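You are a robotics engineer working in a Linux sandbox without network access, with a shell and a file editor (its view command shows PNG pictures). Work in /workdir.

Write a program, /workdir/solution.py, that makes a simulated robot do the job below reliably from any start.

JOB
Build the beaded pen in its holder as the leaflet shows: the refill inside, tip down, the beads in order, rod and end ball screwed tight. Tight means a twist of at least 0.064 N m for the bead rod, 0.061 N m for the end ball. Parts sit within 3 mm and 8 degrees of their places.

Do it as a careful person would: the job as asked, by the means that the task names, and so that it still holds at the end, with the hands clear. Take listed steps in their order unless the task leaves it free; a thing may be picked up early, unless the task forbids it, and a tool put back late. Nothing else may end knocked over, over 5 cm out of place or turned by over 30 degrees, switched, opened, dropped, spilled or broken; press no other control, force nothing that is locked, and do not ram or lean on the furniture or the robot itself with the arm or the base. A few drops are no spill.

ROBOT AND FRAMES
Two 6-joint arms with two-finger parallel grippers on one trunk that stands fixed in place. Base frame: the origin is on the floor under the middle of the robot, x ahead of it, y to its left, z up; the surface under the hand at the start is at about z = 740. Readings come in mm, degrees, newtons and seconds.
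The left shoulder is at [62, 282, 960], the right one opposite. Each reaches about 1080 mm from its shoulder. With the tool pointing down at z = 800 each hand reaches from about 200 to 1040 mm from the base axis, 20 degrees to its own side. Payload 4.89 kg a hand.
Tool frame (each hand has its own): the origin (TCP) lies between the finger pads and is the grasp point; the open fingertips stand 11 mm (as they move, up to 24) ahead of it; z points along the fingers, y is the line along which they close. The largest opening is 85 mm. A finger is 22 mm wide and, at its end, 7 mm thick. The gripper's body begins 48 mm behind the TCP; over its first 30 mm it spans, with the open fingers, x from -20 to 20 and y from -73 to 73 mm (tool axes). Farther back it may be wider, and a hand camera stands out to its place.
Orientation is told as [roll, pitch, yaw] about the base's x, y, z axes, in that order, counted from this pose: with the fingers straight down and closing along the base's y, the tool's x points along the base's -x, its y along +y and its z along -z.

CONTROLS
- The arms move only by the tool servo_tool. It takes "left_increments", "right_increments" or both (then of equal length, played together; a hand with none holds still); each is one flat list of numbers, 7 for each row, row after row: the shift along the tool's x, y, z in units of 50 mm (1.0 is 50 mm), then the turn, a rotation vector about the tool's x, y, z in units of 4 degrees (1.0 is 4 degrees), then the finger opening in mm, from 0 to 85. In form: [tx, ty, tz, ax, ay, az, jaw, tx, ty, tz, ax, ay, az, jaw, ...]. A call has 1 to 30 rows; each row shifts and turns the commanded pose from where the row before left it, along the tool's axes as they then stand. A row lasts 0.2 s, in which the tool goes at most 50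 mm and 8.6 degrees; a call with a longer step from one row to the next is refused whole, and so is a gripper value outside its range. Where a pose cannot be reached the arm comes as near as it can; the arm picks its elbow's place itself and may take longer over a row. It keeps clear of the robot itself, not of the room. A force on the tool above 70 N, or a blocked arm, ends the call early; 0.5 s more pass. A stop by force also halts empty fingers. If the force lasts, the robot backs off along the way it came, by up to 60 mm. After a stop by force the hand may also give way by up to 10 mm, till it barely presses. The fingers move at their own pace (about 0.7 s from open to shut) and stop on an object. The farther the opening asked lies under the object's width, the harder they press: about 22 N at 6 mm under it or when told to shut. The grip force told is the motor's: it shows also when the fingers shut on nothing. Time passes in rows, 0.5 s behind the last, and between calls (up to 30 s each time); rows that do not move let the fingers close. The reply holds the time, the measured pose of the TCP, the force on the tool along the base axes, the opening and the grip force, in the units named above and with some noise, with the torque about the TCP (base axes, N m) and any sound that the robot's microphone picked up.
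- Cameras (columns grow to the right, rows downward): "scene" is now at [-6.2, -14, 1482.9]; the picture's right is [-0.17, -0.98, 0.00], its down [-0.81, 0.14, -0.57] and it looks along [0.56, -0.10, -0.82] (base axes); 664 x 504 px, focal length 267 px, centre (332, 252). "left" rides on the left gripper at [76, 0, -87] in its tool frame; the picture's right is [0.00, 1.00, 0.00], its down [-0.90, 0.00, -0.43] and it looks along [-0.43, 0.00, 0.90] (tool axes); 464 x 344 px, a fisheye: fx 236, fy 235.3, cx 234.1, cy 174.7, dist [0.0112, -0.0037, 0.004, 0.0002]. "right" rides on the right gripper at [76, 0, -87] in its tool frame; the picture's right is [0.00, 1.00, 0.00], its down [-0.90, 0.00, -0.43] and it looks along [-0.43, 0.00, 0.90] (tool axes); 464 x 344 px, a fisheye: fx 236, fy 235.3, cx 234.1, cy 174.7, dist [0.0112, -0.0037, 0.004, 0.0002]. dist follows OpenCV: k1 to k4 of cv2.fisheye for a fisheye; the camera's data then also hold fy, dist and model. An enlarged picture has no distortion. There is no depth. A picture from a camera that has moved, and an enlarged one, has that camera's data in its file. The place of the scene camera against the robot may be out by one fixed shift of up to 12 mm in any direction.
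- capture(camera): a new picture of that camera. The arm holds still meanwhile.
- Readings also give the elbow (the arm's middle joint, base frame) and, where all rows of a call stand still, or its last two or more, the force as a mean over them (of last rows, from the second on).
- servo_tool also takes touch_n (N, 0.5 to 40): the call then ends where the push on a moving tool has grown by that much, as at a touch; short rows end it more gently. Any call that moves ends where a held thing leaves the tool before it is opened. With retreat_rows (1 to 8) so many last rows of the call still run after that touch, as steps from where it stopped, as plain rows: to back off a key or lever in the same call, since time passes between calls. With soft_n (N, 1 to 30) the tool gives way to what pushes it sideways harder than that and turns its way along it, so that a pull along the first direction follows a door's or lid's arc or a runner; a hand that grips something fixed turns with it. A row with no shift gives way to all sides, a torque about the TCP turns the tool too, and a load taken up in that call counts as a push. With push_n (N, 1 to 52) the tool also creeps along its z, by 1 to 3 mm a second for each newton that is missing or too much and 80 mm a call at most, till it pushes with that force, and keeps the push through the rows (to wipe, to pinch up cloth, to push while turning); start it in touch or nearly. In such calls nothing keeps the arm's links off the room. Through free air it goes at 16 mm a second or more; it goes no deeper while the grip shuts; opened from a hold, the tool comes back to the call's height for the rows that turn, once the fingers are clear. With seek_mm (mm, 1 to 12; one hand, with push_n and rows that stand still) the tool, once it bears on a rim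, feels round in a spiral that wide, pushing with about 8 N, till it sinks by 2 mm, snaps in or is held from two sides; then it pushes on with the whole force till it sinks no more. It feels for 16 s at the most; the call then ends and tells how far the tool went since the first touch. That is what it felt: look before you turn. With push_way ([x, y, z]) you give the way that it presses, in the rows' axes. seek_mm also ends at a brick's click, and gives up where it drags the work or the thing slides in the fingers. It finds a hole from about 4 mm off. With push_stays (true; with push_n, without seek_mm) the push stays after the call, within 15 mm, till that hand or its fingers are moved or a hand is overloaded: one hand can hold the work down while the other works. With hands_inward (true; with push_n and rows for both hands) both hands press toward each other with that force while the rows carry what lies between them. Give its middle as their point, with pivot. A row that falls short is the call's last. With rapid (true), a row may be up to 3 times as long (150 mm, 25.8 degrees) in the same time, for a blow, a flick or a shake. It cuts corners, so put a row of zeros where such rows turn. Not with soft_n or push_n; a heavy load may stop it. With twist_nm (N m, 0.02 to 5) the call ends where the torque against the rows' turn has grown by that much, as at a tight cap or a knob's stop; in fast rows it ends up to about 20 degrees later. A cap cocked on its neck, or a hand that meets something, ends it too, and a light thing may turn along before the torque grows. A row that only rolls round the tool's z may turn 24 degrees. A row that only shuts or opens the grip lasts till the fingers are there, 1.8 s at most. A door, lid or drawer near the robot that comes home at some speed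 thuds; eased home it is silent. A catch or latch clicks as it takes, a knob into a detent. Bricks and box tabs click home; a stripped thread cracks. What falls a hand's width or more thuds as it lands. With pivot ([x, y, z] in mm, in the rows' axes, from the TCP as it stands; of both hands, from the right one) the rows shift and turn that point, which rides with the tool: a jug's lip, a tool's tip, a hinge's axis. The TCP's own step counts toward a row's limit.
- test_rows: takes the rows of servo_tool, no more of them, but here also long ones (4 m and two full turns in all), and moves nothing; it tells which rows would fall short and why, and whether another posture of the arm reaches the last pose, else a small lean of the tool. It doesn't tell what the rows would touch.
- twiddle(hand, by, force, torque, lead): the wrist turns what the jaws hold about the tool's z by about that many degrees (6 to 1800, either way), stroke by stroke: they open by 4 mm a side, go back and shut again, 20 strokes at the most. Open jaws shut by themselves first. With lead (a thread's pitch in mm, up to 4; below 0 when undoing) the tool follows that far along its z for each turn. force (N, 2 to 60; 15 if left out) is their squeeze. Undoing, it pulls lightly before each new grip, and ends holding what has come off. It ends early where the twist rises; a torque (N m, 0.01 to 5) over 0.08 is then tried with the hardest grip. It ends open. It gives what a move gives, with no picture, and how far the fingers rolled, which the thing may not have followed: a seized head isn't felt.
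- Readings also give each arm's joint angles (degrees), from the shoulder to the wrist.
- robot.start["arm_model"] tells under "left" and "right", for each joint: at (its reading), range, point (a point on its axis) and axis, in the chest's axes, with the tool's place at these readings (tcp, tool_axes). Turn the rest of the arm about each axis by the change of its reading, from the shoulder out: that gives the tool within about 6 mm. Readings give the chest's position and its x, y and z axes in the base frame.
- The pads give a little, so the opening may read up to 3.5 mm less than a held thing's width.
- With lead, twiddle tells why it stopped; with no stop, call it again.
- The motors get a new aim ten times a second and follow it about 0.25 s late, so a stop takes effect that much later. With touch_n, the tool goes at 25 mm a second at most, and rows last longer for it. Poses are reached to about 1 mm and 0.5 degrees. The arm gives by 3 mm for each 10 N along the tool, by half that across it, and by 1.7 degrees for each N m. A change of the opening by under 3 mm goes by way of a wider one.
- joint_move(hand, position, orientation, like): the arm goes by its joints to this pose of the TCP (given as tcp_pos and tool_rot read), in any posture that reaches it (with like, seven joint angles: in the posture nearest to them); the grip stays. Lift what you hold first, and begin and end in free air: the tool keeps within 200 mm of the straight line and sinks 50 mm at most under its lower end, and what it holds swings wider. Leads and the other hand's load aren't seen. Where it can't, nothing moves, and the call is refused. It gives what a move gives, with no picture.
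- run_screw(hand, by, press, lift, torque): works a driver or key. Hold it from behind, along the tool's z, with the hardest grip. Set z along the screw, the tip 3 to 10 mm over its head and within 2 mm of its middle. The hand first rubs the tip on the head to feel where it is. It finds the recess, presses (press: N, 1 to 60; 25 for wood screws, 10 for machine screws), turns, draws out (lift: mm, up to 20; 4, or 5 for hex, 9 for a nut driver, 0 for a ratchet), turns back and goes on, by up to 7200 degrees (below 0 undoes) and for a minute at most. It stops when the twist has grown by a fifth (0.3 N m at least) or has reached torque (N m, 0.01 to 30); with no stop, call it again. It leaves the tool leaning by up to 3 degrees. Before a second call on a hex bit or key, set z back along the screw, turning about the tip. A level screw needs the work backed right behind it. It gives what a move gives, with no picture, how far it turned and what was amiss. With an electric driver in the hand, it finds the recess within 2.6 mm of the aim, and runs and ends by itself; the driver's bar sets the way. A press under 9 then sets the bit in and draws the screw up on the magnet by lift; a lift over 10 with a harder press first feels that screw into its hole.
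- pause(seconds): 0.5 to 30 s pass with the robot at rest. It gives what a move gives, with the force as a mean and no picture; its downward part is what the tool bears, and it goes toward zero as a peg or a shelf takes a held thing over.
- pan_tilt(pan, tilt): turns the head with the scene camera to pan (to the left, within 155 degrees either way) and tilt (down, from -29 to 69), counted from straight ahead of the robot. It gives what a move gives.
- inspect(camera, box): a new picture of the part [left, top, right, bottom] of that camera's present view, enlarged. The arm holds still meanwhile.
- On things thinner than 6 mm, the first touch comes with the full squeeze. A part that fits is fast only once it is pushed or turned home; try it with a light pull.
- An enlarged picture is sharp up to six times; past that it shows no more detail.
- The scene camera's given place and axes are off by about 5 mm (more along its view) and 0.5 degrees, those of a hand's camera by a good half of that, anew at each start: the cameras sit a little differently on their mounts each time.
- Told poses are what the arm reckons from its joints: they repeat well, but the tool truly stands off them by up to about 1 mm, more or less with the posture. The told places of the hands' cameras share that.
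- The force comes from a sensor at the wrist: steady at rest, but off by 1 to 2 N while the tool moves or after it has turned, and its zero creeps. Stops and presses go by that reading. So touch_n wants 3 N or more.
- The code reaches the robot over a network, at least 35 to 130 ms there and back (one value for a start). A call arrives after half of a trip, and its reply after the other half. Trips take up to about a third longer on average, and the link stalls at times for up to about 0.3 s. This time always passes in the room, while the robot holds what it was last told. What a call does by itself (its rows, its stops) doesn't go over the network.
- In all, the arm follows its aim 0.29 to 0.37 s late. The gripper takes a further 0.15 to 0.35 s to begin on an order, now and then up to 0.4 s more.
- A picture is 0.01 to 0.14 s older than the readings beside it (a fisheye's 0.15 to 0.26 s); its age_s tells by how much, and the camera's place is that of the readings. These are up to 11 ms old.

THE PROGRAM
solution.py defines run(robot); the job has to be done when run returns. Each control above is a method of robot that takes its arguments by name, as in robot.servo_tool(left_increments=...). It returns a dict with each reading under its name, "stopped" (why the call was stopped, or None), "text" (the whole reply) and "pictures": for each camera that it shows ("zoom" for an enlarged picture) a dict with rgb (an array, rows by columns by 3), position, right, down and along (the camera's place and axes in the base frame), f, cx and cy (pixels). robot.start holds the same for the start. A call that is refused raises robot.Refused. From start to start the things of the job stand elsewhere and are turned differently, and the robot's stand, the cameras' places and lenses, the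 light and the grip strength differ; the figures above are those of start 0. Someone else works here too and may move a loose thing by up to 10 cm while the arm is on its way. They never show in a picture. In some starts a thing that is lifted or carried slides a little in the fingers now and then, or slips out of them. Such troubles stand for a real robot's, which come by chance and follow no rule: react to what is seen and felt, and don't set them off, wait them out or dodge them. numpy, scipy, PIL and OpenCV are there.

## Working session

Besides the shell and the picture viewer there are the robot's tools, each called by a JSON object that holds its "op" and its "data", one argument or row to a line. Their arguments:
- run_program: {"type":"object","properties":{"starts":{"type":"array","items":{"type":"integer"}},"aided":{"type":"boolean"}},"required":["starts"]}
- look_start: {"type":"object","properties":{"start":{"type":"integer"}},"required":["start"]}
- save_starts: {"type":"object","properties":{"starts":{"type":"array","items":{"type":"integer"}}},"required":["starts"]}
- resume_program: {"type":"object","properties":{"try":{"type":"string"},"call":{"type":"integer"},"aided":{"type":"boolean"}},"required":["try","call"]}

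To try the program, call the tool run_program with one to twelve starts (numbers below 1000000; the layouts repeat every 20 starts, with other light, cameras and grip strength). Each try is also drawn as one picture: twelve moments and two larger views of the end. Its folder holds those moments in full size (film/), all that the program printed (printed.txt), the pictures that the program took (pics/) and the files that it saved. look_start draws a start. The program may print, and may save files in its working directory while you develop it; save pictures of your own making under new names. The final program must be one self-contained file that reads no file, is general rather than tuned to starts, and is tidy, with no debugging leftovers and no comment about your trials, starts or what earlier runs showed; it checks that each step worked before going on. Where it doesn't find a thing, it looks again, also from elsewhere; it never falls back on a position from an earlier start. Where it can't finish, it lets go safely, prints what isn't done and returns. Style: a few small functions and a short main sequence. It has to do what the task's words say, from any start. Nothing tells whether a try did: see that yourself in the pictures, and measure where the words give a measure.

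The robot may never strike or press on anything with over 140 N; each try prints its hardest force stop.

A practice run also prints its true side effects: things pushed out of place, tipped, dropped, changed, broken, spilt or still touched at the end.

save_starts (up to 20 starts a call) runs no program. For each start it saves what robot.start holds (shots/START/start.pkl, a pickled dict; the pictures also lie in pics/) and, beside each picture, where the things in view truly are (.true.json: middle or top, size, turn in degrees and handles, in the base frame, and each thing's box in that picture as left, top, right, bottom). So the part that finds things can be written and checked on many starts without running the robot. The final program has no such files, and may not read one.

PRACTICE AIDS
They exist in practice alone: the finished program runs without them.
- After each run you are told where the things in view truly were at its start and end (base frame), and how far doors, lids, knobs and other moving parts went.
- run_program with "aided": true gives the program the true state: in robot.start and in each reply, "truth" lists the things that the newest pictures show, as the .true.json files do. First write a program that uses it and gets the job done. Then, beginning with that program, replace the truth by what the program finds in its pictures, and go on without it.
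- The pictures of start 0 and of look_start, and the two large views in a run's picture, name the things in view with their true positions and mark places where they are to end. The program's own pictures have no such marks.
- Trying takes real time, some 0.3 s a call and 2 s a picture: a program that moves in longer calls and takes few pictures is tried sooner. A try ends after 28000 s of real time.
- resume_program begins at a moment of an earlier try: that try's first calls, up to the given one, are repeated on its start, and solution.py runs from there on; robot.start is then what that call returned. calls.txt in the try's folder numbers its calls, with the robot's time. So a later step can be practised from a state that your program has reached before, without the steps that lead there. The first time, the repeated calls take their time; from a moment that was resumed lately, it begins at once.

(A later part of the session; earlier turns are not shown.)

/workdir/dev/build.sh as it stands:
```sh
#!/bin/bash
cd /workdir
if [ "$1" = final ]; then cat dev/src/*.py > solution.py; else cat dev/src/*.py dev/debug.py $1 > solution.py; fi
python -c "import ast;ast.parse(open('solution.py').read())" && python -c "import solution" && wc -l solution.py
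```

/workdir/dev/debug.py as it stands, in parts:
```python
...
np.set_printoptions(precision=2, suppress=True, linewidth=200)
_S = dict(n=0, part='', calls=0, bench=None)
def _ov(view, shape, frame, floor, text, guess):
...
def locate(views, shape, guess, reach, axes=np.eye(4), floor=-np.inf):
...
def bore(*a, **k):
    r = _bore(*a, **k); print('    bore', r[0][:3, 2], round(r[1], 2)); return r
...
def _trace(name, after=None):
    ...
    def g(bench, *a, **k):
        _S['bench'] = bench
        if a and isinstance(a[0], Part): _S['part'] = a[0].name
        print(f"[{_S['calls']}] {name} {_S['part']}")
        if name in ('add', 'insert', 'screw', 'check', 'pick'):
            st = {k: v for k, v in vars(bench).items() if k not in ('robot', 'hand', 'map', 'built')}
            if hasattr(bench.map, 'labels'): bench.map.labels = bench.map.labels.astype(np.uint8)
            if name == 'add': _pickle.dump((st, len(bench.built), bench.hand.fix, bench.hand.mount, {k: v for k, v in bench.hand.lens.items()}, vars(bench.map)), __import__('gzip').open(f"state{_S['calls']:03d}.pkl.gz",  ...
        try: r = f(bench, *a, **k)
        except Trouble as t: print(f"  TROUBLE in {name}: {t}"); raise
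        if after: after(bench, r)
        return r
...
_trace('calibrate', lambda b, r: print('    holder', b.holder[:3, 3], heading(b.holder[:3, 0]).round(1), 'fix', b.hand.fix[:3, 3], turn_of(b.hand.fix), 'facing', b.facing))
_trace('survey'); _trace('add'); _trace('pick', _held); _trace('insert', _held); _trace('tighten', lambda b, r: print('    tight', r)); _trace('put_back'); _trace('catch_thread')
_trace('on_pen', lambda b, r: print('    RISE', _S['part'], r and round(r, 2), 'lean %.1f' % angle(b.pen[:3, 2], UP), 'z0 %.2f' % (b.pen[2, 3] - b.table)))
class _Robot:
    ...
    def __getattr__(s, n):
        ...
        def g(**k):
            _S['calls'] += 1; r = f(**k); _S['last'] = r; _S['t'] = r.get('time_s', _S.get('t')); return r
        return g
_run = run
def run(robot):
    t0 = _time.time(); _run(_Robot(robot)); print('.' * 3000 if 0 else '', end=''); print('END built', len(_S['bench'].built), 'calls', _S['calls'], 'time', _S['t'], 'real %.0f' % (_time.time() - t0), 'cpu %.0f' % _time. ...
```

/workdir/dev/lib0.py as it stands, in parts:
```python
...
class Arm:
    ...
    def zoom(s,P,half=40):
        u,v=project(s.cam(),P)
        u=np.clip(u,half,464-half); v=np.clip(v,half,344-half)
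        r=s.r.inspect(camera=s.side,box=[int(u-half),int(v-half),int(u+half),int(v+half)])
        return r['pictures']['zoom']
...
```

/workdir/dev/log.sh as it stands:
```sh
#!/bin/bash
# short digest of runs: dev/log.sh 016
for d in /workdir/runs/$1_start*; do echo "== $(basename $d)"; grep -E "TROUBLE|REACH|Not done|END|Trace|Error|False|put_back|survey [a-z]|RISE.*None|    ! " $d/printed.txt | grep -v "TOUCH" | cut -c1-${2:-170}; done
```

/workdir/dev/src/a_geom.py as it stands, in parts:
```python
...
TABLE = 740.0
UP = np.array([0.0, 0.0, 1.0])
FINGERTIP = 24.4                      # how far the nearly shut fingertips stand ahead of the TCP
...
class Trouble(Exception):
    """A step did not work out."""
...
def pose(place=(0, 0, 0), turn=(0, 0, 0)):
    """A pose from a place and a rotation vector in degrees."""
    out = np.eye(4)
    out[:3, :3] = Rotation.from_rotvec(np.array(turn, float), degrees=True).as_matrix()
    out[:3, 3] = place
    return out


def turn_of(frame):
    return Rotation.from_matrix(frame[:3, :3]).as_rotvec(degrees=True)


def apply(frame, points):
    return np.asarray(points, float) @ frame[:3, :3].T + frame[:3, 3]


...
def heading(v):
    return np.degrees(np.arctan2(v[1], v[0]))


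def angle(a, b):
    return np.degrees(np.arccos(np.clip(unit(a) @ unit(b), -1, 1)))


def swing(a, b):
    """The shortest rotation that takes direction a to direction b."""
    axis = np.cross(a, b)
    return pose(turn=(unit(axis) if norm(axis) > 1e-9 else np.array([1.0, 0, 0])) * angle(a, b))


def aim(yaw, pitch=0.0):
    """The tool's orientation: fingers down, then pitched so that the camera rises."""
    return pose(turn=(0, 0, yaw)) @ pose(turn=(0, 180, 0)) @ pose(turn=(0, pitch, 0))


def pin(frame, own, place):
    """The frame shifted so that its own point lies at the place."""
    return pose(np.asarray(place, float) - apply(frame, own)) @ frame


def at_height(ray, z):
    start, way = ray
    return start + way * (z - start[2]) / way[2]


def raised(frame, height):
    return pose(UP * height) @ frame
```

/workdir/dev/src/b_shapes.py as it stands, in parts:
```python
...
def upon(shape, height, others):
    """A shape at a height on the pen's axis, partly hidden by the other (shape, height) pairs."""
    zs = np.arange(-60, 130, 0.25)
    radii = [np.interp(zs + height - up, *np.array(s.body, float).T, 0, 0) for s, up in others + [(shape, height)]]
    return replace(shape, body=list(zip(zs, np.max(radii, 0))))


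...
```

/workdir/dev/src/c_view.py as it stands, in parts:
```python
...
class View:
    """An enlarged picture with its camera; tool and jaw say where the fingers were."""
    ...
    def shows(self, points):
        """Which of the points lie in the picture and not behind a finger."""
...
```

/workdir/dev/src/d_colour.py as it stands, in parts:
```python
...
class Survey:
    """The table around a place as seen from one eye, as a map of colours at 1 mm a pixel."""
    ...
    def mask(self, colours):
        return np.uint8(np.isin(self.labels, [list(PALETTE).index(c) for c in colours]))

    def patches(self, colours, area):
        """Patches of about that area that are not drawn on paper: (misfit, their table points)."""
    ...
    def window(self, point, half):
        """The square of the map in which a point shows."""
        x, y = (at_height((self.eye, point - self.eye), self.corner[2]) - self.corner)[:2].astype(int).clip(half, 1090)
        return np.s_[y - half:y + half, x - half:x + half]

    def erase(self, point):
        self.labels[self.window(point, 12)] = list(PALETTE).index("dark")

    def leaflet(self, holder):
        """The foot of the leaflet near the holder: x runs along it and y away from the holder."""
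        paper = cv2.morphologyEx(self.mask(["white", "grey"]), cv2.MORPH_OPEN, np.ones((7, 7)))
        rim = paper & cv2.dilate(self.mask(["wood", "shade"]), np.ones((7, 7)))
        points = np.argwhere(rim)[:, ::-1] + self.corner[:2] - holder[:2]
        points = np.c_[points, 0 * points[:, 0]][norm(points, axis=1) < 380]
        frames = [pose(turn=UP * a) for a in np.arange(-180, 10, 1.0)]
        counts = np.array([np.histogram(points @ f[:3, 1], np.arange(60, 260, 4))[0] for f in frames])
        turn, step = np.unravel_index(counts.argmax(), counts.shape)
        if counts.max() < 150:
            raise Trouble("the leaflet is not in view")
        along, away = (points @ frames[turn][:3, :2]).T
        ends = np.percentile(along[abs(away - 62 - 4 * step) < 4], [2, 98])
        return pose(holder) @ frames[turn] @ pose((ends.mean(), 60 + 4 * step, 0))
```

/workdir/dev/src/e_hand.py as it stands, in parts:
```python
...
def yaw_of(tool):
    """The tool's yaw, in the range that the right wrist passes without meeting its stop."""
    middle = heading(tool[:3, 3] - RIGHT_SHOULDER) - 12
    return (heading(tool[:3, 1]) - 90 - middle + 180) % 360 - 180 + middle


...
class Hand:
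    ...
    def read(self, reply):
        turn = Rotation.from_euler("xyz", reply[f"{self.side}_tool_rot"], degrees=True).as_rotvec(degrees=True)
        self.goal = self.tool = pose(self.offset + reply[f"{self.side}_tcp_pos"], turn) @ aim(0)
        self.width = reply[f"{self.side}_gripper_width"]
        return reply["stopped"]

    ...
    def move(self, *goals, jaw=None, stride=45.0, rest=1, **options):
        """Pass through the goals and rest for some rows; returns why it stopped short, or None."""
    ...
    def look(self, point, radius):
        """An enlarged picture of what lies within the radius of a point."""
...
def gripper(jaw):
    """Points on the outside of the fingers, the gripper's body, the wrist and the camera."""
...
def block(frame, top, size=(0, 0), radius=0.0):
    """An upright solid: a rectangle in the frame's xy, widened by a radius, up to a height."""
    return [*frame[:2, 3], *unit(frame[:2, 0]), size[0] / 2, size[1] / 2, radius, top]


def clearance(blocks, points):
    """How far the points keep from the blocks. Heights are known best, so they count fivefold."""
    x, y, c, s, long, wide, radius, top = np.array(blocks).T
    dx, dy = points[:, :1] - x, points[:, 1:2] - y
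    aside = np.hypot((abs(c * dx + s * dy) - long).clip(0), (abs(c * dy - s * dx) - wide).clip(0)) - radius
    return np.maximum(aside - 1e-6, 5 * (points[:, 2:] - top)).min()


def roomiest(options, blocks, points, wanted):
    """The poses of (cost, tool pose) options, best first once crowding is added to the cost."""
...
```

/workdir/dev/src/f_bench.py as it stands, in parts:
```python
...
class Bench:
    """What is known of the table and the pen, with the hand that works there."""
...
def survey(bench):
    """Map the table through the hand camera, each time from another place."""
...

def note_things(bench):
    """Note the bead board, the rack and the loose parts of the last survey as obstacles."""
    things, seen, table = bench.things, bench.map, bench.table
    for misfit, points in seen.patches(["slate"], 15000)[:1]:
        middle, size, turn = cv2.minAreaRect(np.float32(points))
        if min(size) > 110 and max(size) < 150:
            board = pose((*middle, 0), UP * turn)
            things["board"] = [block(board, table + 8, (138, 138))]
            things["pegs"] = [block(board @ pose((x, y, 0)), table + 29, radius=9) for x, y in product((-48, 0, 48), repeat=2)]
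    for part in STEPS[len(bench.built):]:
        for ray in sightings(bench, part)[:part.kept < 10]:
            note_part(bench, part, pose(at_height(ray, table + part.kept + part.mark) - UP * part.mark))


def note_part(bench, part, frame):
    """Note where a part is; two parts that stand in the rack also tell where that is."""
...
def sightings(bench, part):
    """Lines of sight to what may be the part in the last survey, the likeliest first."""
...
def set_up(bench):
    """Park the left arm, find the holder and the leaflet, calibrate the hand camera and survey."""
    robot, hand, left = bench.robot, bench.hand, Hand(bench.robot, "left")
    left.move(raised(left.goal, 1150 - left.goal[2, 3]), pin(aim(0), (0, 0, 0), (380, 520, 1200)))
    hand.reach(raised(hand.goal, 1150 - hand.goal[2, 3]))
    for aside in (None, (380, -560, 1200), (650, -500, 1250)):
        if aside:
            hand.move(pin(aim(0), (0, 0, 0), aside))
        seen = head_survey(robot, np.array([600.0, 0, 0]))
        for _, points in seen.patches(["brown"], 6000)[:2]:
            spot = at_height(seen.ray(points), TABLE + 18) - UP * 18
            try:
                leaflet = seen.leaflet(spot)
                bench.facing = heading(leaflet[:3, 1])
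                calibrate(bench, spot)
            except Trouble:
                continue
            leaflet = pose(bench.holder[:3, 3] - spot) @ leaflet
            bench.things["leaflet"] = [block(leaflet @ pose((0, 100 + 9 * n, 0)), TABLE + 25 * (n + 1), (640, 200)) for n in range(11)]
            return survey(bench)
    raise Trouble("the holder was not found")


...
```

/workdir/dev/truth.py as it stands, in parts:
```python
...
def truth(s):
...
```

```bash
cd /workdir && cat > dev/src/g_steps.py <<'E'

# ---------------------------------------------------------------- finding and picking a part

def postures(bench, part, ray, standing):
    """How a part seen as that patch may rest: its marked point and the poses to try."""
    height = part.kept + part.mark if standing else np.interp(part.mark, *np.array(part.shape.body).T)
    spot = at_height(ray, bench.table + height)
    turns = [np.eye(4)] if standing else [pose(turn=UP * a) @ pose(turn=(0, 90, 0)) for a in range(0, 360, 20)]
    if not standing and part.length < 20:
        turns = [np.eye(4)] + turns[:9] * (not part.shape.balls)
    return spot, [pin(turn, UP * part.mark, spot) for turn in turns]


def examine(bench, part, ray, standing):
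    """Look closely at a patch; returns the part's pose."""
    spot, guesses = postures(bench, part, ray, standing)
    long = part.length > 20
    middle = apply(guesses[0], UP * part.length * 0.6) if long and standing else spot
    looks = bench.views(middle, (50 if standing else 95) if long else 30, near=110 if long else 70)
    views, shape, floor = list(islice(looks, 2)), replace(part.shape, middle=part.mark), -np.inf
    if long and standing:
        reach, floor = (8, 8, 2, 4, 4, 30 * (part.shape is BARREL)), bench.table + 37 * (part.shape is not ROD)
    elif standing and not part.shape.balls:
        reach = (8, 8, 10, 4, 4, 0)
    elif part.shape.balls:
        shape, reach = replace(part.shape, rings=[]), (8, 8, 10, 0, 0, 0)
    else:
        reach = (8, 8, 5, 8, 8, 14)
    frame, match = max((locate(views, shape, guess, reach, floor=floor) for guess in guesses), key=lambda fit: fit[1])
    if match < 0.52 or not bench.shows(views, apply(frame, UP * part.mark), part):
        raise Trouble("that is not the part")
    if not part.shape.balls or (part.shape is BALL and standing):
        return frame
    while (hole := bore(views, frame, part.shape))[1] < 0.55 and len(views) < 5:
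        views.append(next(looks))
    return locate(views, part.shape, hole[0], (0.4, 0.4, 0.4, 5, 5, 5))[0]


def find(bench, part, afresh):
    """The part's pose. Where the last survey does not lead to it, the table is surveyed again."""
    if afresh:
        survey(bench)
    for ray, standing in product(sightings(bench, part)[:2 + afresh], (True, False)[:1 + afresh]):
        with suppress(Trouble):
            frame = examine(bench, part, ray, standing)
            note_part(bench, part, frame)
            return frame
    raise Trouble("it is not to be seen")


def upright(part, held):
    """The part's pose in the hand; one with two like ends is taken the way up that suits."""
    if part.length < 20 and not part.screwed and held[2, 2] > 0.4 * held[0, 2]:
        return pin(held @ pose(turn=(180, 0, 0)), UP * part.hold, apply(held, UP * part.hold))
    return held


def grips(bench, part, frame):
    """Ways to grip the part that let the hand stand it upright, each with a cost."""
    hexagonal = part.shape is BARREL and frame[2, 2] > 0.9
    first = heading(frame[:3, 1] if hexagonal else frame[:3, 2])
    for yaw, pitch in product(first + np.arange(0, 360, 60 if hexagonal else 10), (0, -12, -24, -33, 12, 24, 36, 48, 60)):
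        tool = aim(yaw, pitch)
        x, y, z = upright(part, inv(tool) @ frame)[:3, 2]
        lean = np.degrees(np.arctan2(x, -z))
        if abs(y) < 0.2 and -56 < lean < 95:
            cost = (abs((yaw - bench.facing + 180) % 360 - 180) / 200 + abs(pitch) / 40 + abs(y) * 6
                    + abs(lean) / (10 if part.screwed else 25) + 2 * (lean < -25))
            for aside, depth in product((0, -3.5, 3.5, -7, 7), (17, 18.5, 20, 21.5, 22.5)):
                yield (cost + aside ** 2 / 25 + (depth - 17) ** 2 / 12,
                       pin(tool, (aside, 0, depth), apply(frame, UP * part.hold)))


def pick(bench, part, frame):
    """Grip the part and lift it; returns its pose in the hand."""
    hand, spot, jaw = bench.hand, apply(frame, UP * part.hold), part.width + 8
    blocks = [b for b in bench.blocks(part.name) if b not in bench.things.get("pegs", ()) or norm(b[:2] - spot[:2]) > 12]
    grip = bench.go(roomiest(grips(bench, part, frame), blocks, gripper(jaw), 8), jaw, above=35)
    now, match = locate([hand.look(spot, 25)], part.shape, frame, (1.5, 1.5, 0, 0, 0, 0), floor=spot[2] - 25)
    if match < 0.3:
        raise Trouble("it is no longer where it was")
    grip = pose(now[:3, 3] - frame[:3, 3]) @ grip
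    hand.reach(grip, touch_n=5)
    bench.picked = grip
    hand.reach(jaw=0, rest=3)
    if not part.width - 4 < hand.width < part.width + 3:
        raise Trouble("the fingers missed it")
    held = upright(part, inv(hand.tool) @ now)
    del bench.things[part.name]
    bench.map.erase(apply(frame, UP * part.mark))
    hand.reach(raised(hand.goal, 45 if part.length > 20 else 25), stride=15, rest=0)
    return pose((0, -apply(held, UP * part.hold)[1], 0)) @ held


# ---------------------------------------------------------------- putting it on the pen

def mouth(bench):
    """The shape that takes the next part, the height of its foot and the height of its top."""
    base = bench.built[0 if len(bench.built) < 3 else 2] if bench.built else None
    return (base.shape, base.seat, base.seat + base.length) if base else (POST, 0, POST.middle)


def lean_pen(bench, point):
    """The pen has play in its socket: lean its axis so that it passes through the point."""
    pivot = apply(bench.holder, UP * 30)
    bench.pen = pin(swing(UP, point - pivot) @ bench.holder, UP * 30, pivot)


def measure_mouth(bench, views):
    """Refine the pen's lean from the outline of what takes the next part."""
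    shape, foot, top = mouth(bench)
    shape = replace(upon(shape, foot, [(p.shape, p.seat) for p in bench.built]), middle=top - foot)
    frame, match = locate(views, shape, bench.pen @ pose(UP * foot), (1.6, 1.6, 0.3, 0, 0, 0), floor=bench.table + top - 30)
    if match > 0.5:
        lean_pen(bench, apply(frame, UP * shape.middle))


def measure_held(bench, part, held):
    """The part's pose in the hand as it is now, for it may have slid, and the picture of it."""
    hand = bench.hand
    view = hand.look(apply(hand.tool @ held, UP * (part.length / 2 - 6)), 48 if part.length > 20 else 24)
    shape, roll = replace(part.shape, middle=part.hold), 12 if part.shape is ROUND else 2
    frame, match = locate([view], shape, hand.tool @ held, (3, 0.8, 3, roll, 10, roll), axes=hand.tool)
    if match < 0.6:
        wider = locate([view], shape, hand.tool @ held, (8, 0.8, 8, roll, 30, roll), axes=hand.tool)
        frame, match = max((frame, match + 0.05), wider, key=lambda fit: fit[1])
    if match < 0.35:
        raise Trouble("it does not show in the fingers")
    return inv(hand.tool) @ frame, view


def over_pen(bench, part, held, height, yaw):
    """The tool's pose that holds the part on the pen's axis with its foot at that height."""
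    tool = bench.pen @ pose(UP * height) @ inv(held)
    spin = yaw - yaw_of(tool)
    if part.shape is BARREL:
        spin = round(spin / 60) * 60
    return bench.pen @ pose(UP * height, UP * spin) @ inv(held)


def insert(bench, part, held):
    """Carry the part to the pen, line it up and lower it until it is well engaged."""
    hand, top = bench.hand, mouth(bench)[2]
    lowest = max(part.seat + 4, top - 58) if part.length < 20 and not part.screwed else max(part.seat - 2, top - 57)
    options = [(abs(turn - 50 * part.screwed) / 100, over_pen(bench, part, held, lowest, bench.facing + turn))
               for turn in range(-180, 180, 20)]
    load = [apply(held, UP * z) + (0, 0, part.radius) for z in np.linspace(0, part.length, 8)]
    yaw = yaw_of(bench.go(roomiest(options, bench.blocks("pen", "post"), gripper(part.width), 40), 0,
                          above=bench.tall + 17 - lowest, load=load))
    for nudge in ((0, 0), (0, 0), (1.2, 0), (-1.2, 0), (0, 1), (0, -1), (2.4, 0), (-2.4, 0)):
        held, view = measure_held(bench, part, held)
        if bench.built:
            measure_mouth(bench, [view])
        shift = pose(apply(aim(yaw), (*nudge, 0)))
        hand.reach(shift @ over_pen(bench, part, held, bench.tall + 4, yaw))
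        hand.move(shift @ over_pen(bench, part, held, lowest, yaw), touch_n=4)
        if top - apply(inv(bench.pen) @ hand.tool @ held, (0, 0, 0))[2] > part.enter:
            return held
        hand.reach(over_pen(bench, part, held, bench.tall + 17, yaw), stride=15, rest=2)
    raise Trouble("it does not go on")


def catch_thread(bench):
    """Give the held part a first turn on its thread, so that it stays when it is let go."""
    hand = bench.hand
    if angle(hand.tool[:3, 2], -UP) < 15:
        turns = [bench.pen @ pose(-UP * a / 300, -UP * a) @ inv(bench.pen) for a in range(7, 155, 7)]
        hand.move(*[turn @ hand.goal for turn in turns])


def put_back(bench, part):
    """Return what the fingers still hold to where it came from."""
    hand = bench.hand
    if hand.jaw == 0 and hand.width > 1.5:
        with suppress(Trouble):
            bench.go([bench.picked], 0, above=45, load=[(0, 0, 20 + part.hold)])
            hand.move(bench.picked, touch_n=4)


def let_go(bench, part):
    """Open the fingers and lift them clear."""
    hand = bench.hand
    hand.move(jaw=max(hand.jaw, part.width + 8), rest=3)
    hand.move(raised(hand.goal, 30), stride=15, rest=0)


def on_pen(bench, part):
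    """Look at the pen; returns how far above its seat the part is, or None if it is not on it."""
    shape = upon(part.shape, part.seat, [(p.shape, p.seat) for p in bench.built])
    bench.built.append(part)
    try:
        views = list(islice(bench.views(apply(bench.pen, UP * (bench.tall + max(part.seat, bench.tall - 75)) / 2), 45), 2))
        frame, match = locate(views, shape, bench.pen @ pose(UP * (part.seat + 1)), (5, 5, 5, 2, 2, 0), floor=bench.table + 56)
        if match < 0.5 or not bench.shows(views, apply(frame, UP * part.mark), part):
            return None
        lean_pen(bench, apply(frame, UP * (part.length if part.length > 20 else part.hold)))
        if not part.screwed:
            measure_mouth(bench, views)
        return frame[2, 3] - bench.table - part.seat
    finally:
        bench.built.pop()


def tighten(bench, part):
    """Grip the part on its axis and turn it; returns whether the twist rose."""
    hand = bench.hand
    level = part.seat + (20 if part.shape is ROD else 3) + FINGERTIP
    grip = bench.pen @ pose(UP * level) @ inv(pose(turn=turn_of(bench.holder))) @ aim(bench.facing + 60)
    bench.go([grip], 22, above=part.seat + part.length + 45 - level)
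    hand.reach(grip, touch_n=5)
    for _ in range(4):
        if stopped := hand.read(bench.robot.twiddle(hand="right", by=1800, force=20, torque=0.1,
                                                    lead=1.0 if part.shape is ROD else 0.5)):
            return "twist" in stopped
    return False


def add(bench, part):
    """Put one part on the pen, and try again for as long as it is not seen in its place."""
    rise = None
    for attempt in range(12):
        tight, bench.picked = not part.screwed, None
        try:
            if rise is not None and part.screwed:
                tight = tighten(bench, part)
            elif rise is None:
                insert(bench, part, pick(bench, part, find(bench, part, afresh=attempt > 0)))
                if part.screwed:
                    catch_thread(bench)
        except Trouble:
            put_back(bench, part)
        if bench.picked is not None or rise is not None:
            let_go(bench, part)
            with suppress(Trouble):
                rise = on_pen(bench, part)
        if tight and rise is not None and abs(rise) < 2.2:
            return bench.built.append(part)
    raise Trouble(f"the {part.name} could not be put in its place")


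def run(robot):
    bench = Bench(robot)
    try:
        set_up(bench)
        for part in STEPS:
            add(bench, part)
    except (Trouble, robot.Refused) as trouble:
        print("Not done:", ", ".join(part.name for part in STEPS[len(bench.built):]), "-", trouble)
    bench.hand.move(raised(bench.hand.goal, max(1050 - bench.hand.goal[2, 3], 0)))
E
cat > /tmp/e.py <<'E'
from dev.ed import *
sub('dev/debug.py',"_S = dict(n=0, part='', calls=0, bench=None)","""_S = dict(n=0, part='', calls=0, bench=None, trouble=0)
_print, _logf = print, open('log.txt', 'w')
def print(*a, **k):
    _print(*a, **k, file=_logf, flush=True)
    if str(a[0]).startswith(('END', 'Not done')): _print(*a)""",
"""        except Trouble as t: print(f"  TROUBLE in {name}: {t}"); raise""","""        except Trouble as t: print(f"  TROUBLE in {name} {_S['part']} [{_S['calls']}]: {t}"); _S['trouble'] += 1; raise""",
"_trace('survey');","_trace('survey'); _trace('find');",
"'z0 %.2f' % (b.pen[2, 3] - b.table)","''",
"print('.' * 3000 if 0 else '', end=''); ","",
"'calls', _S['calls'], 'time'","'troubles', _S['trouble'], 'calls', _S['calls'], 'time'",
"_S['calls'] += 1; r = f(**k); _S['last'] = r;","""_S['calls'] += 1; r = f(**k)
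            if n == 'test_rows':
                if 'short' in r['text']: print('    cannot', r['text'][29:130])
                return r
            _S['last'] = r;""")
E
cp /tmp/e.py dev/tmp.py; python -m dev.tmp; sed -i 's/printed.txt/log.txt/; s/survey \[a-z\]|/survey [a-z]|cannot|/' dev/log.sh; dev/build.sh
cat > dev/t9.py <<'E'
from dev.vt import *
from dev.truth import truth
import gzip,pickle
np.set_printoptions(precision=2,suppress=True)
def state(f):
    st,n,fix,mount,lens,mp=pickle.load(gzip.open(f)); b=Bench.__new__(Bench); vars(b).update(st); b.built=STEPS[:n]
    b.map=Survey.__new__(Survey); vars(b.map).update(mp); return b,fix
if __name__=='__main__':
  for s in (0,10,17):
    b,fix=state(sorted(glob.glob(f'runs/016_start{s}/state*'))[0])
    fs=sorted(glob.glob(f'runs/016_start{s}/pics/*zoom.json'))
    b.map=Survey([View(load(f),fix) for f in fs[12:15]],b.holder[:3,3]); note_things(b)
    for p in (STEPS[4],STEPS[8]):
        T=[np.array(t['centre']) for t in truth(s) if t['name'] in ('gold spacer','end ball')]
        N=[t['name'] for t in truth(s) if t['name'] in ('gold spacer','end ball')]
        o=[]
        for r in sightings(b,p):
            x=at_height(r,758); d=[norm(x-t) for t in T]; o.append((N[np.argmin(d)][:4] if min(d)<12 else '-',round(min(d),1)))
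        print(s,p.name,o)
    bright = b.map.mask(["gold", "brass", "yellow", "wood", "shade", "brown", "white", "grey"])
    print([round(float(bright[b.map.window(np.r_[g[:2],758],8)].mean()),2) for g in b.things['pegs']])
  for s,c,ax in ((10,(736.5,36.3,747.7),(.92,-.27,.3)),(17,(855.6,-36.45,746.5),(.58,-.43,.69))):
    b,fix=state(sorted(glob.glob(f'runs/016_start{s}/state*'))[-1]); p=STEPS[3]
    fr=pin(swing(UP,np.array(ax)),UP*7.35,c); t=time.time()
    for g in islice(roomiest(grips(b,p,fr),b.blocks(p.name),gripper(24),8),0,40,8):
        h=upright(p,inv(g)@fr); print(s,'yaw',round(yaw_of(g)),'pitch',round(np.degrees(np.arcsin(g[2,0]))),'held',apply(h,UP*7.35),'lean',round(np.degrees(np.arctan2(h[0,2],-h[2,2]))),round(time.time()-t,1))
E
python -m dev.t9
```

```text
1082 solution.py
0 first spacer [('gold', np.float64(1.5)), ('gold', np.float64(4.3)), ('end ', np.float64(4.0)), ('-', np.float64(184.9)), ('-', np.float64(390.6)), ('-', np.float64(452.1)), ('-', np.float64(481.6)), ('-', np.float64(218.2))]
0 end ball [('gold', np.float64(1.5)), ('gold', np.float64(4.3)), ('end ', np.float64(4.0)), ('-', np.float64(222.7)), ('-', np.float64(170.6)), ('-', np.float64(28.2)), ('-', np.float64(244.7)), ('-', np.float64(13.3)), ('-', np.float64(18.3)), ('-', np.float64(29.0)), ('-', np.float64(285.3)), ('-', np.float64(330.8)), ('-', np.float64(206.4)), ('-', np.float64(216.3)), ('-', np.float64(253.4)), ('-', np.float64(195.5)), ('end ', np.float64(11.6)), ('-', np.float64(102.0)), ('-', np.float64(304.6)), ('-', np.float64(300.5)), ('-', np.float64(251.2))]
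[0.0, 0.45, 0.8, 0.96, 0.04, 0.02, 0.03, 0.0, 0.07]
10 first spacer [('gold', np.float64(4.0)), ('gold', np.float64(1.9)), ('end ', np.float64(4.9)), ('-', np.float64(243.8)), ('-', np.float64(128.0)), ('-', np.float64(134.5)), ('-', np.float64(238.6)), ('-', np.float64(233.7)), ('-', np.float64(229.6))]
10 end ball [('gold', np.float64(4.0)), ('gold', np.float64(1.9)), ('end ', np.float64(4.9)), ('-', np.float64(170.9)), ('-', np.float64(109.4)), ('-', np.float64(115.4)), ('-', np.float64(93.1)), ('-', np.float64(186.3)), ('-', np.float64(261.2)), ('-', np.float64(41.1)), ('-', np.float64(324.2)), ('-', np.float64(46.7)), ('-', np.float64(288.1)), ('-', np.float64(55.7)), ('-', np.float64(547.7)), ('-', np.float64(457.7)), ('-', np.float64(319.8)), ('-', np.float64(225.3)), ('gold', np.float64(2.1)), ('gold', np.float64(11.5)), ('-', np.float64(453.5)), ('-', np.float64(466.2)), ('-', np.float64(484.4)), ('-', np.float64(306.7)), ('-', np.float64(349.8)), ('-', np.float64(237.9))]
[0.0, 0.39, 0.87, 0.81, 0.04, 0.01, 0.02, 0.0, 0.04]
17 first spacer [('gold', np.float64(3.4)), ('gold', np.float64(1.4)), ('end ', np.float64(2.8)), ('-', np.float64(132.3)), ('-', np.float64(359.1)), ('-', np.float64(242.3)), ('-', np.float64(394.7)), ('-', np.float64(425.8)), ('-', np.float64(438.4)), ('-', np.float64(422.7)), ('-', np.float64(267.8)), ('gold', np.float64(2.8)), ('-', np.float64(175.6)), ('-', np.float64(211.4))]
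17 end ball [('gold', np.float64(3.4)), ('gold', np.float64(1.4)), ('end ', np.float64(2.8)), ('-', np.float64(170.2)), ('-', np.float64(101.3)), ('-', np.float64(34.5)), ('-', np.float64(42.0)), ('-', np.float64(35.1)), ('-', np.float64(291.9)), ('gold', np.float64(9.4)), ('-', np.float64(302.6)), ('-', np.float64(311.0)), ('-', np.float64(364.8)), ('-', np.float64(362.4)), ('-', np.float64(18.2)), ('-', np.float64(377.7)), ('-', np.float64(341.5)), ('-', np.float64(376.4)), ('-', np.float64(190.0)), ('-', np.float64(204.9))]
[0.01, 0.51, 0.97, 0.88, 0.03, 0.02, 0.02, 0.0, 0.02]
10 yaw 164 pitch 0 held [ 0.   0.  21.5] lean 73 0.2
10 yaw 174 pitch 0 held [ 0.   0.  21.5] lean 72 0.3
10 yaw 164 pitch 0 held [ 3.5  0.  20. ] lean 73 0.3
10 yaw -16 pitch -33 held [ 3.5 -0.  21.5] lean 74 0.3
10 yaw 154 pitch 0 held [ 0.  0. 20.] lean 72 0.4
```

```bash
cd /workdir && cat > dev/t10.py <<'E'
from dev.t9 import *
b,fix=state(sorted(glob.glob(f'runs/016_start17/state*'))[-1]); p=STEPS[3]
c=np.array((855.6,-36.45,746.5)); print(b.table,b.holder[:3,3],b.facing)
for k,v in b.things.items(): print(k,round(clearance(v,c[None]),1), np.array(v[0]))
print([t for t in truth(17) if 'leaflet' in t['name'] or 'pink' in t['name']])
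E
python -m dev.t10; ls runs/016_start17/film
```

```text
739.2525098752134 [565.67 112.32 739.25] 43.0
holder 36.2 [ 564.8   112.43   -0.71    0.71 2000.   2000.      0.    739.25]
leaflet 4.4 [708.72 269.77   0.68  -0.73 320.   100.     0.   765.  ]
board 92.6 [689.03 -39.4    0.97   0.26  69.    69.     0.   747.25]
pegs 104.8 [655.21 -98.26   0.97   0.26   0.     0.     9.   768.25]
rack 432.6 [372.39 113.54   0.81  -0.58  70.    22.     0.   745.25]
pink bead -7.5 [856.1  -35.56   1.     0.     0.     0.     3.9  741.25]
dotted bead 333.8 [561.8  142.13   1.     0.     0.     0.     8.5  741.25]
yellow bead 352.5 [499.8   24.81   1.     0.     0.     0.     3.9  741.25]
[{'name': 'pink bead', 'centre': [855.0, -36.0, 748.0], 'size': [16.0, 16.0, 14.0], 'yaw': 121.0, 'tilt': 46, 'foot_top_z': [736.0, 760.0]}, {'name': 'beaded pen leaflet', 'centre': [703.0, 268.0, 873.0], 'size': [420.0, 193.0, 265.0], 'yaw': -47.0, 'tilt': 0, 'foot_top_z': [740.0, 1005.0], 'box': [315, 91, 504, 362]}]
00_0s.png
01_17s.png
02_27s.png
03_47s.png
04_65s.png
05_80s.png
06_99s.png
07_112s.png
08_139s.png
09_167s.png
10_243s.png
11_273s.png
```

View /workdir/runs/016_start17/fit018_survey.png

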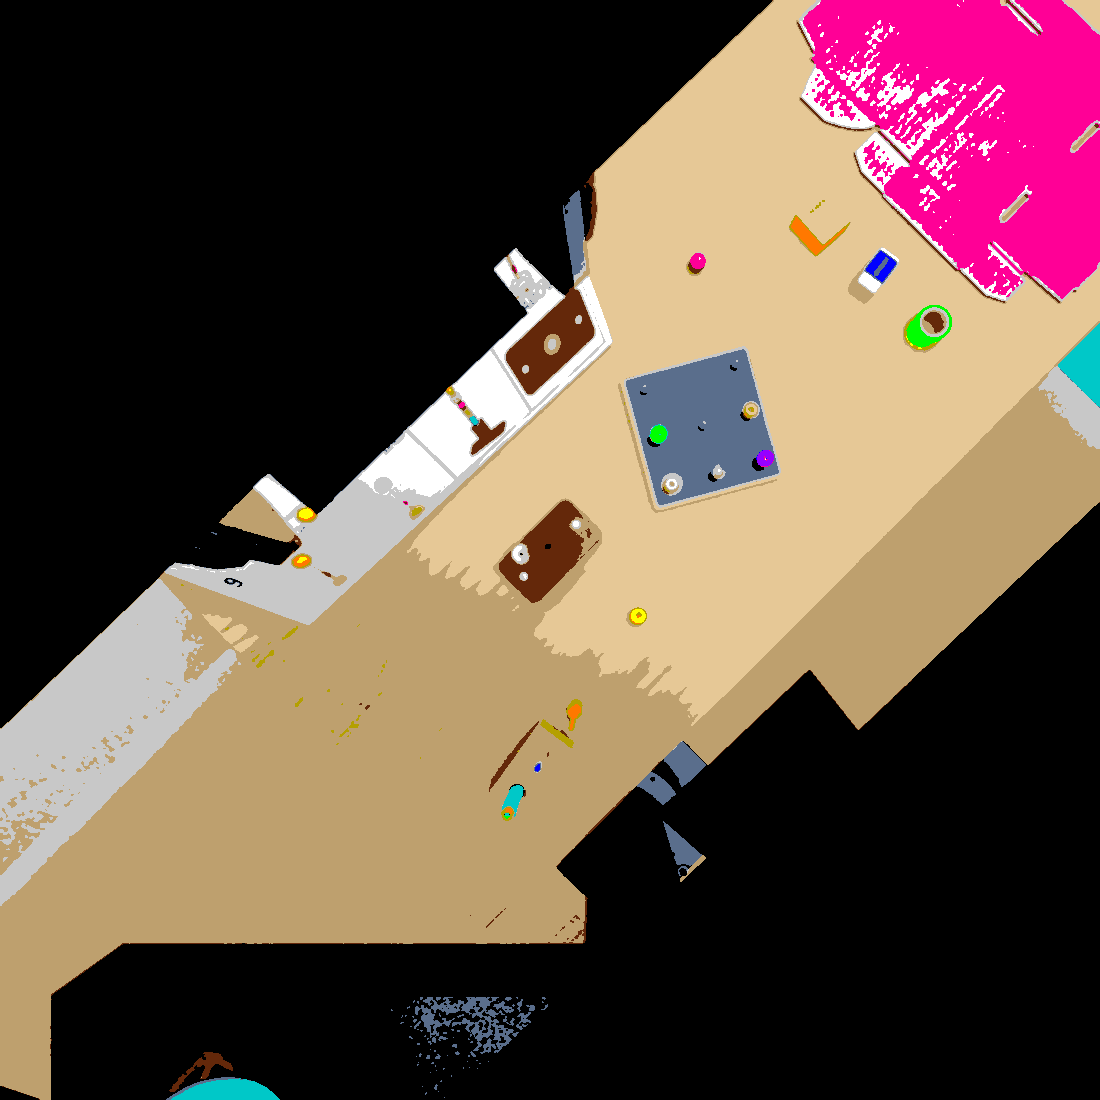

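```bash
cd /workdir && cat > dev/tmp.py <<'E'
from dev.ed import *
sub('d_colour.py','''"""The foot of the leaflet near the holder: x runs along it and y away from the holder."""''',
'''"""The foot of the leaflet (x along it, y away from the holder) and how much of it shows."""''',
'''        ends = np.percentile(along[abs(away - 62 - 4 * step) < 4], [2, 98])
        return pose(holder) @ frames[turn] @ pose((ends.mean(), 60 + 4 * step, 0))''',
'''        along = np.sort(along[abs(away - 62 - 4 * step) < 4])
        ends = max(np.split(along, np.flatnonzero(np.diff(along) > 60) + 1), key=len)[[0, -1]]
        return pose(holder) @ frames[turn] @ pose((ends.mean(), 60 + 4 * step, 0)), ends[1] - ends[0]''')
E
python -m dev.tmp; cat > dev/t10.py <<'E'
from dev.t9 import *
for d in sorted(glob.glob('runs/010_start*'))+sorted(glob.glob('runs/016_start*')):
    s=int(d.split('start')[1]); fs=sorted(glob.glob(d+'/pics/*zoom.json'))
    L=[t for t in truth(s) if 'leaflet' in t['name']][0]
    seen=Survey([View(load(f)) for f in fs[:4]],np.array([600.,0,0]))
    spot=at_height(seen.ray(seen.patches(['brown'],6000)[0][1]),TABLE+18)-UP*18
    fr,n=seen.leaflet(spot); print(s,'scene',apply(inv(fr),L['centre'])[:2].round(),round(n),end=' ')
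    if '016' in d:
        b,fix=state(sorted(glob.glob(d+'/state*'))[0]); seen=Survey([View(load(f),fix) for f in fs[12:15]],b.holder[:3,3])
        fr,n=seen.leaflet(b.holder[:3,3]); print('hand',apply(inv(fr),L['centre'])[:2].round(),round(n),end='')
    print()
E
python -m dev.t10
```

```text
10 scene [ -2. 111.] 416 
11 scene [26. 86.] 485 
13 scene [ 11. 109.] 415 
15 scene [ 30. 100.] 475 
17 scene [13. 97.] 419 
2 scene [  4. 118.] 412 
4 scene [ 12. 106.] 424 
6 scene [ -2. 105.] 412 
7 scene [ -1. 105.] 420 
9 scene [  5. 111.] 416 
0 scene [-6. 95.] 419 hand [ 1. 99.] 421
10 scene [ -2. 111.] 416 hand [-0. 96.] 421
17 scene [13. 97.] 419 hand [ 0. 99.] 420
```

```bash
cd /workdir && cat > dev/tmp.py <<'E'
from dev.ed import *
sub('f_bench.py','''                leaflet = seen.leaflet(spot)
                bench.facing''','''                leaflet, length = seen.leaflet(spot)
                bench.facing''',
'''            leaflet = pose(bench.holder[:3, 3] - spot) @ leaflet
            bench.things["leaflet"] = [block(leaflet @ pose((0, 100 + 9 * n, 0)), TABLE + 25 * (n + 1), (640, 200)) for n in range(11)]
''','''            note_leaflet(bench, pose(bench.holder[:3, 3] - spot) @ leaflet, length)
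''','''def note_things(bench):
    """Note the bead board, the rack and the loose parts of the last survey as obstacles."""
    things, seen, table = bench.things, bench.map, bench.table
''','''def note_leaflet(bench, foot, length):
    """Note the leaflet, which leans back; it is taken as wider where its length seems odd."""
    size = (450 + abs(420 - length), 200)
    bench.things["leaflet"] = [block(foot @ pose((0, 100 + 9 * n, 0)), TABLE + 25 * (n + 1), size) for n in range(11)]


def note_things(bench):
    """Note the leaflet, the bead board, the rack and the loose parts of the last survey."""
    things, seen, table = bench.things, bench.map, bench.table
    with suppress(Trouble):
        foot, length = seen.leaflet(bench.holder[:3, 3])
        if abs(420 - length) < 40:
            note_leaflet(bench, foot, length)
''')
E
python -m dev.tmp; dev/build.sh
```

```text
1092 solution.py
```

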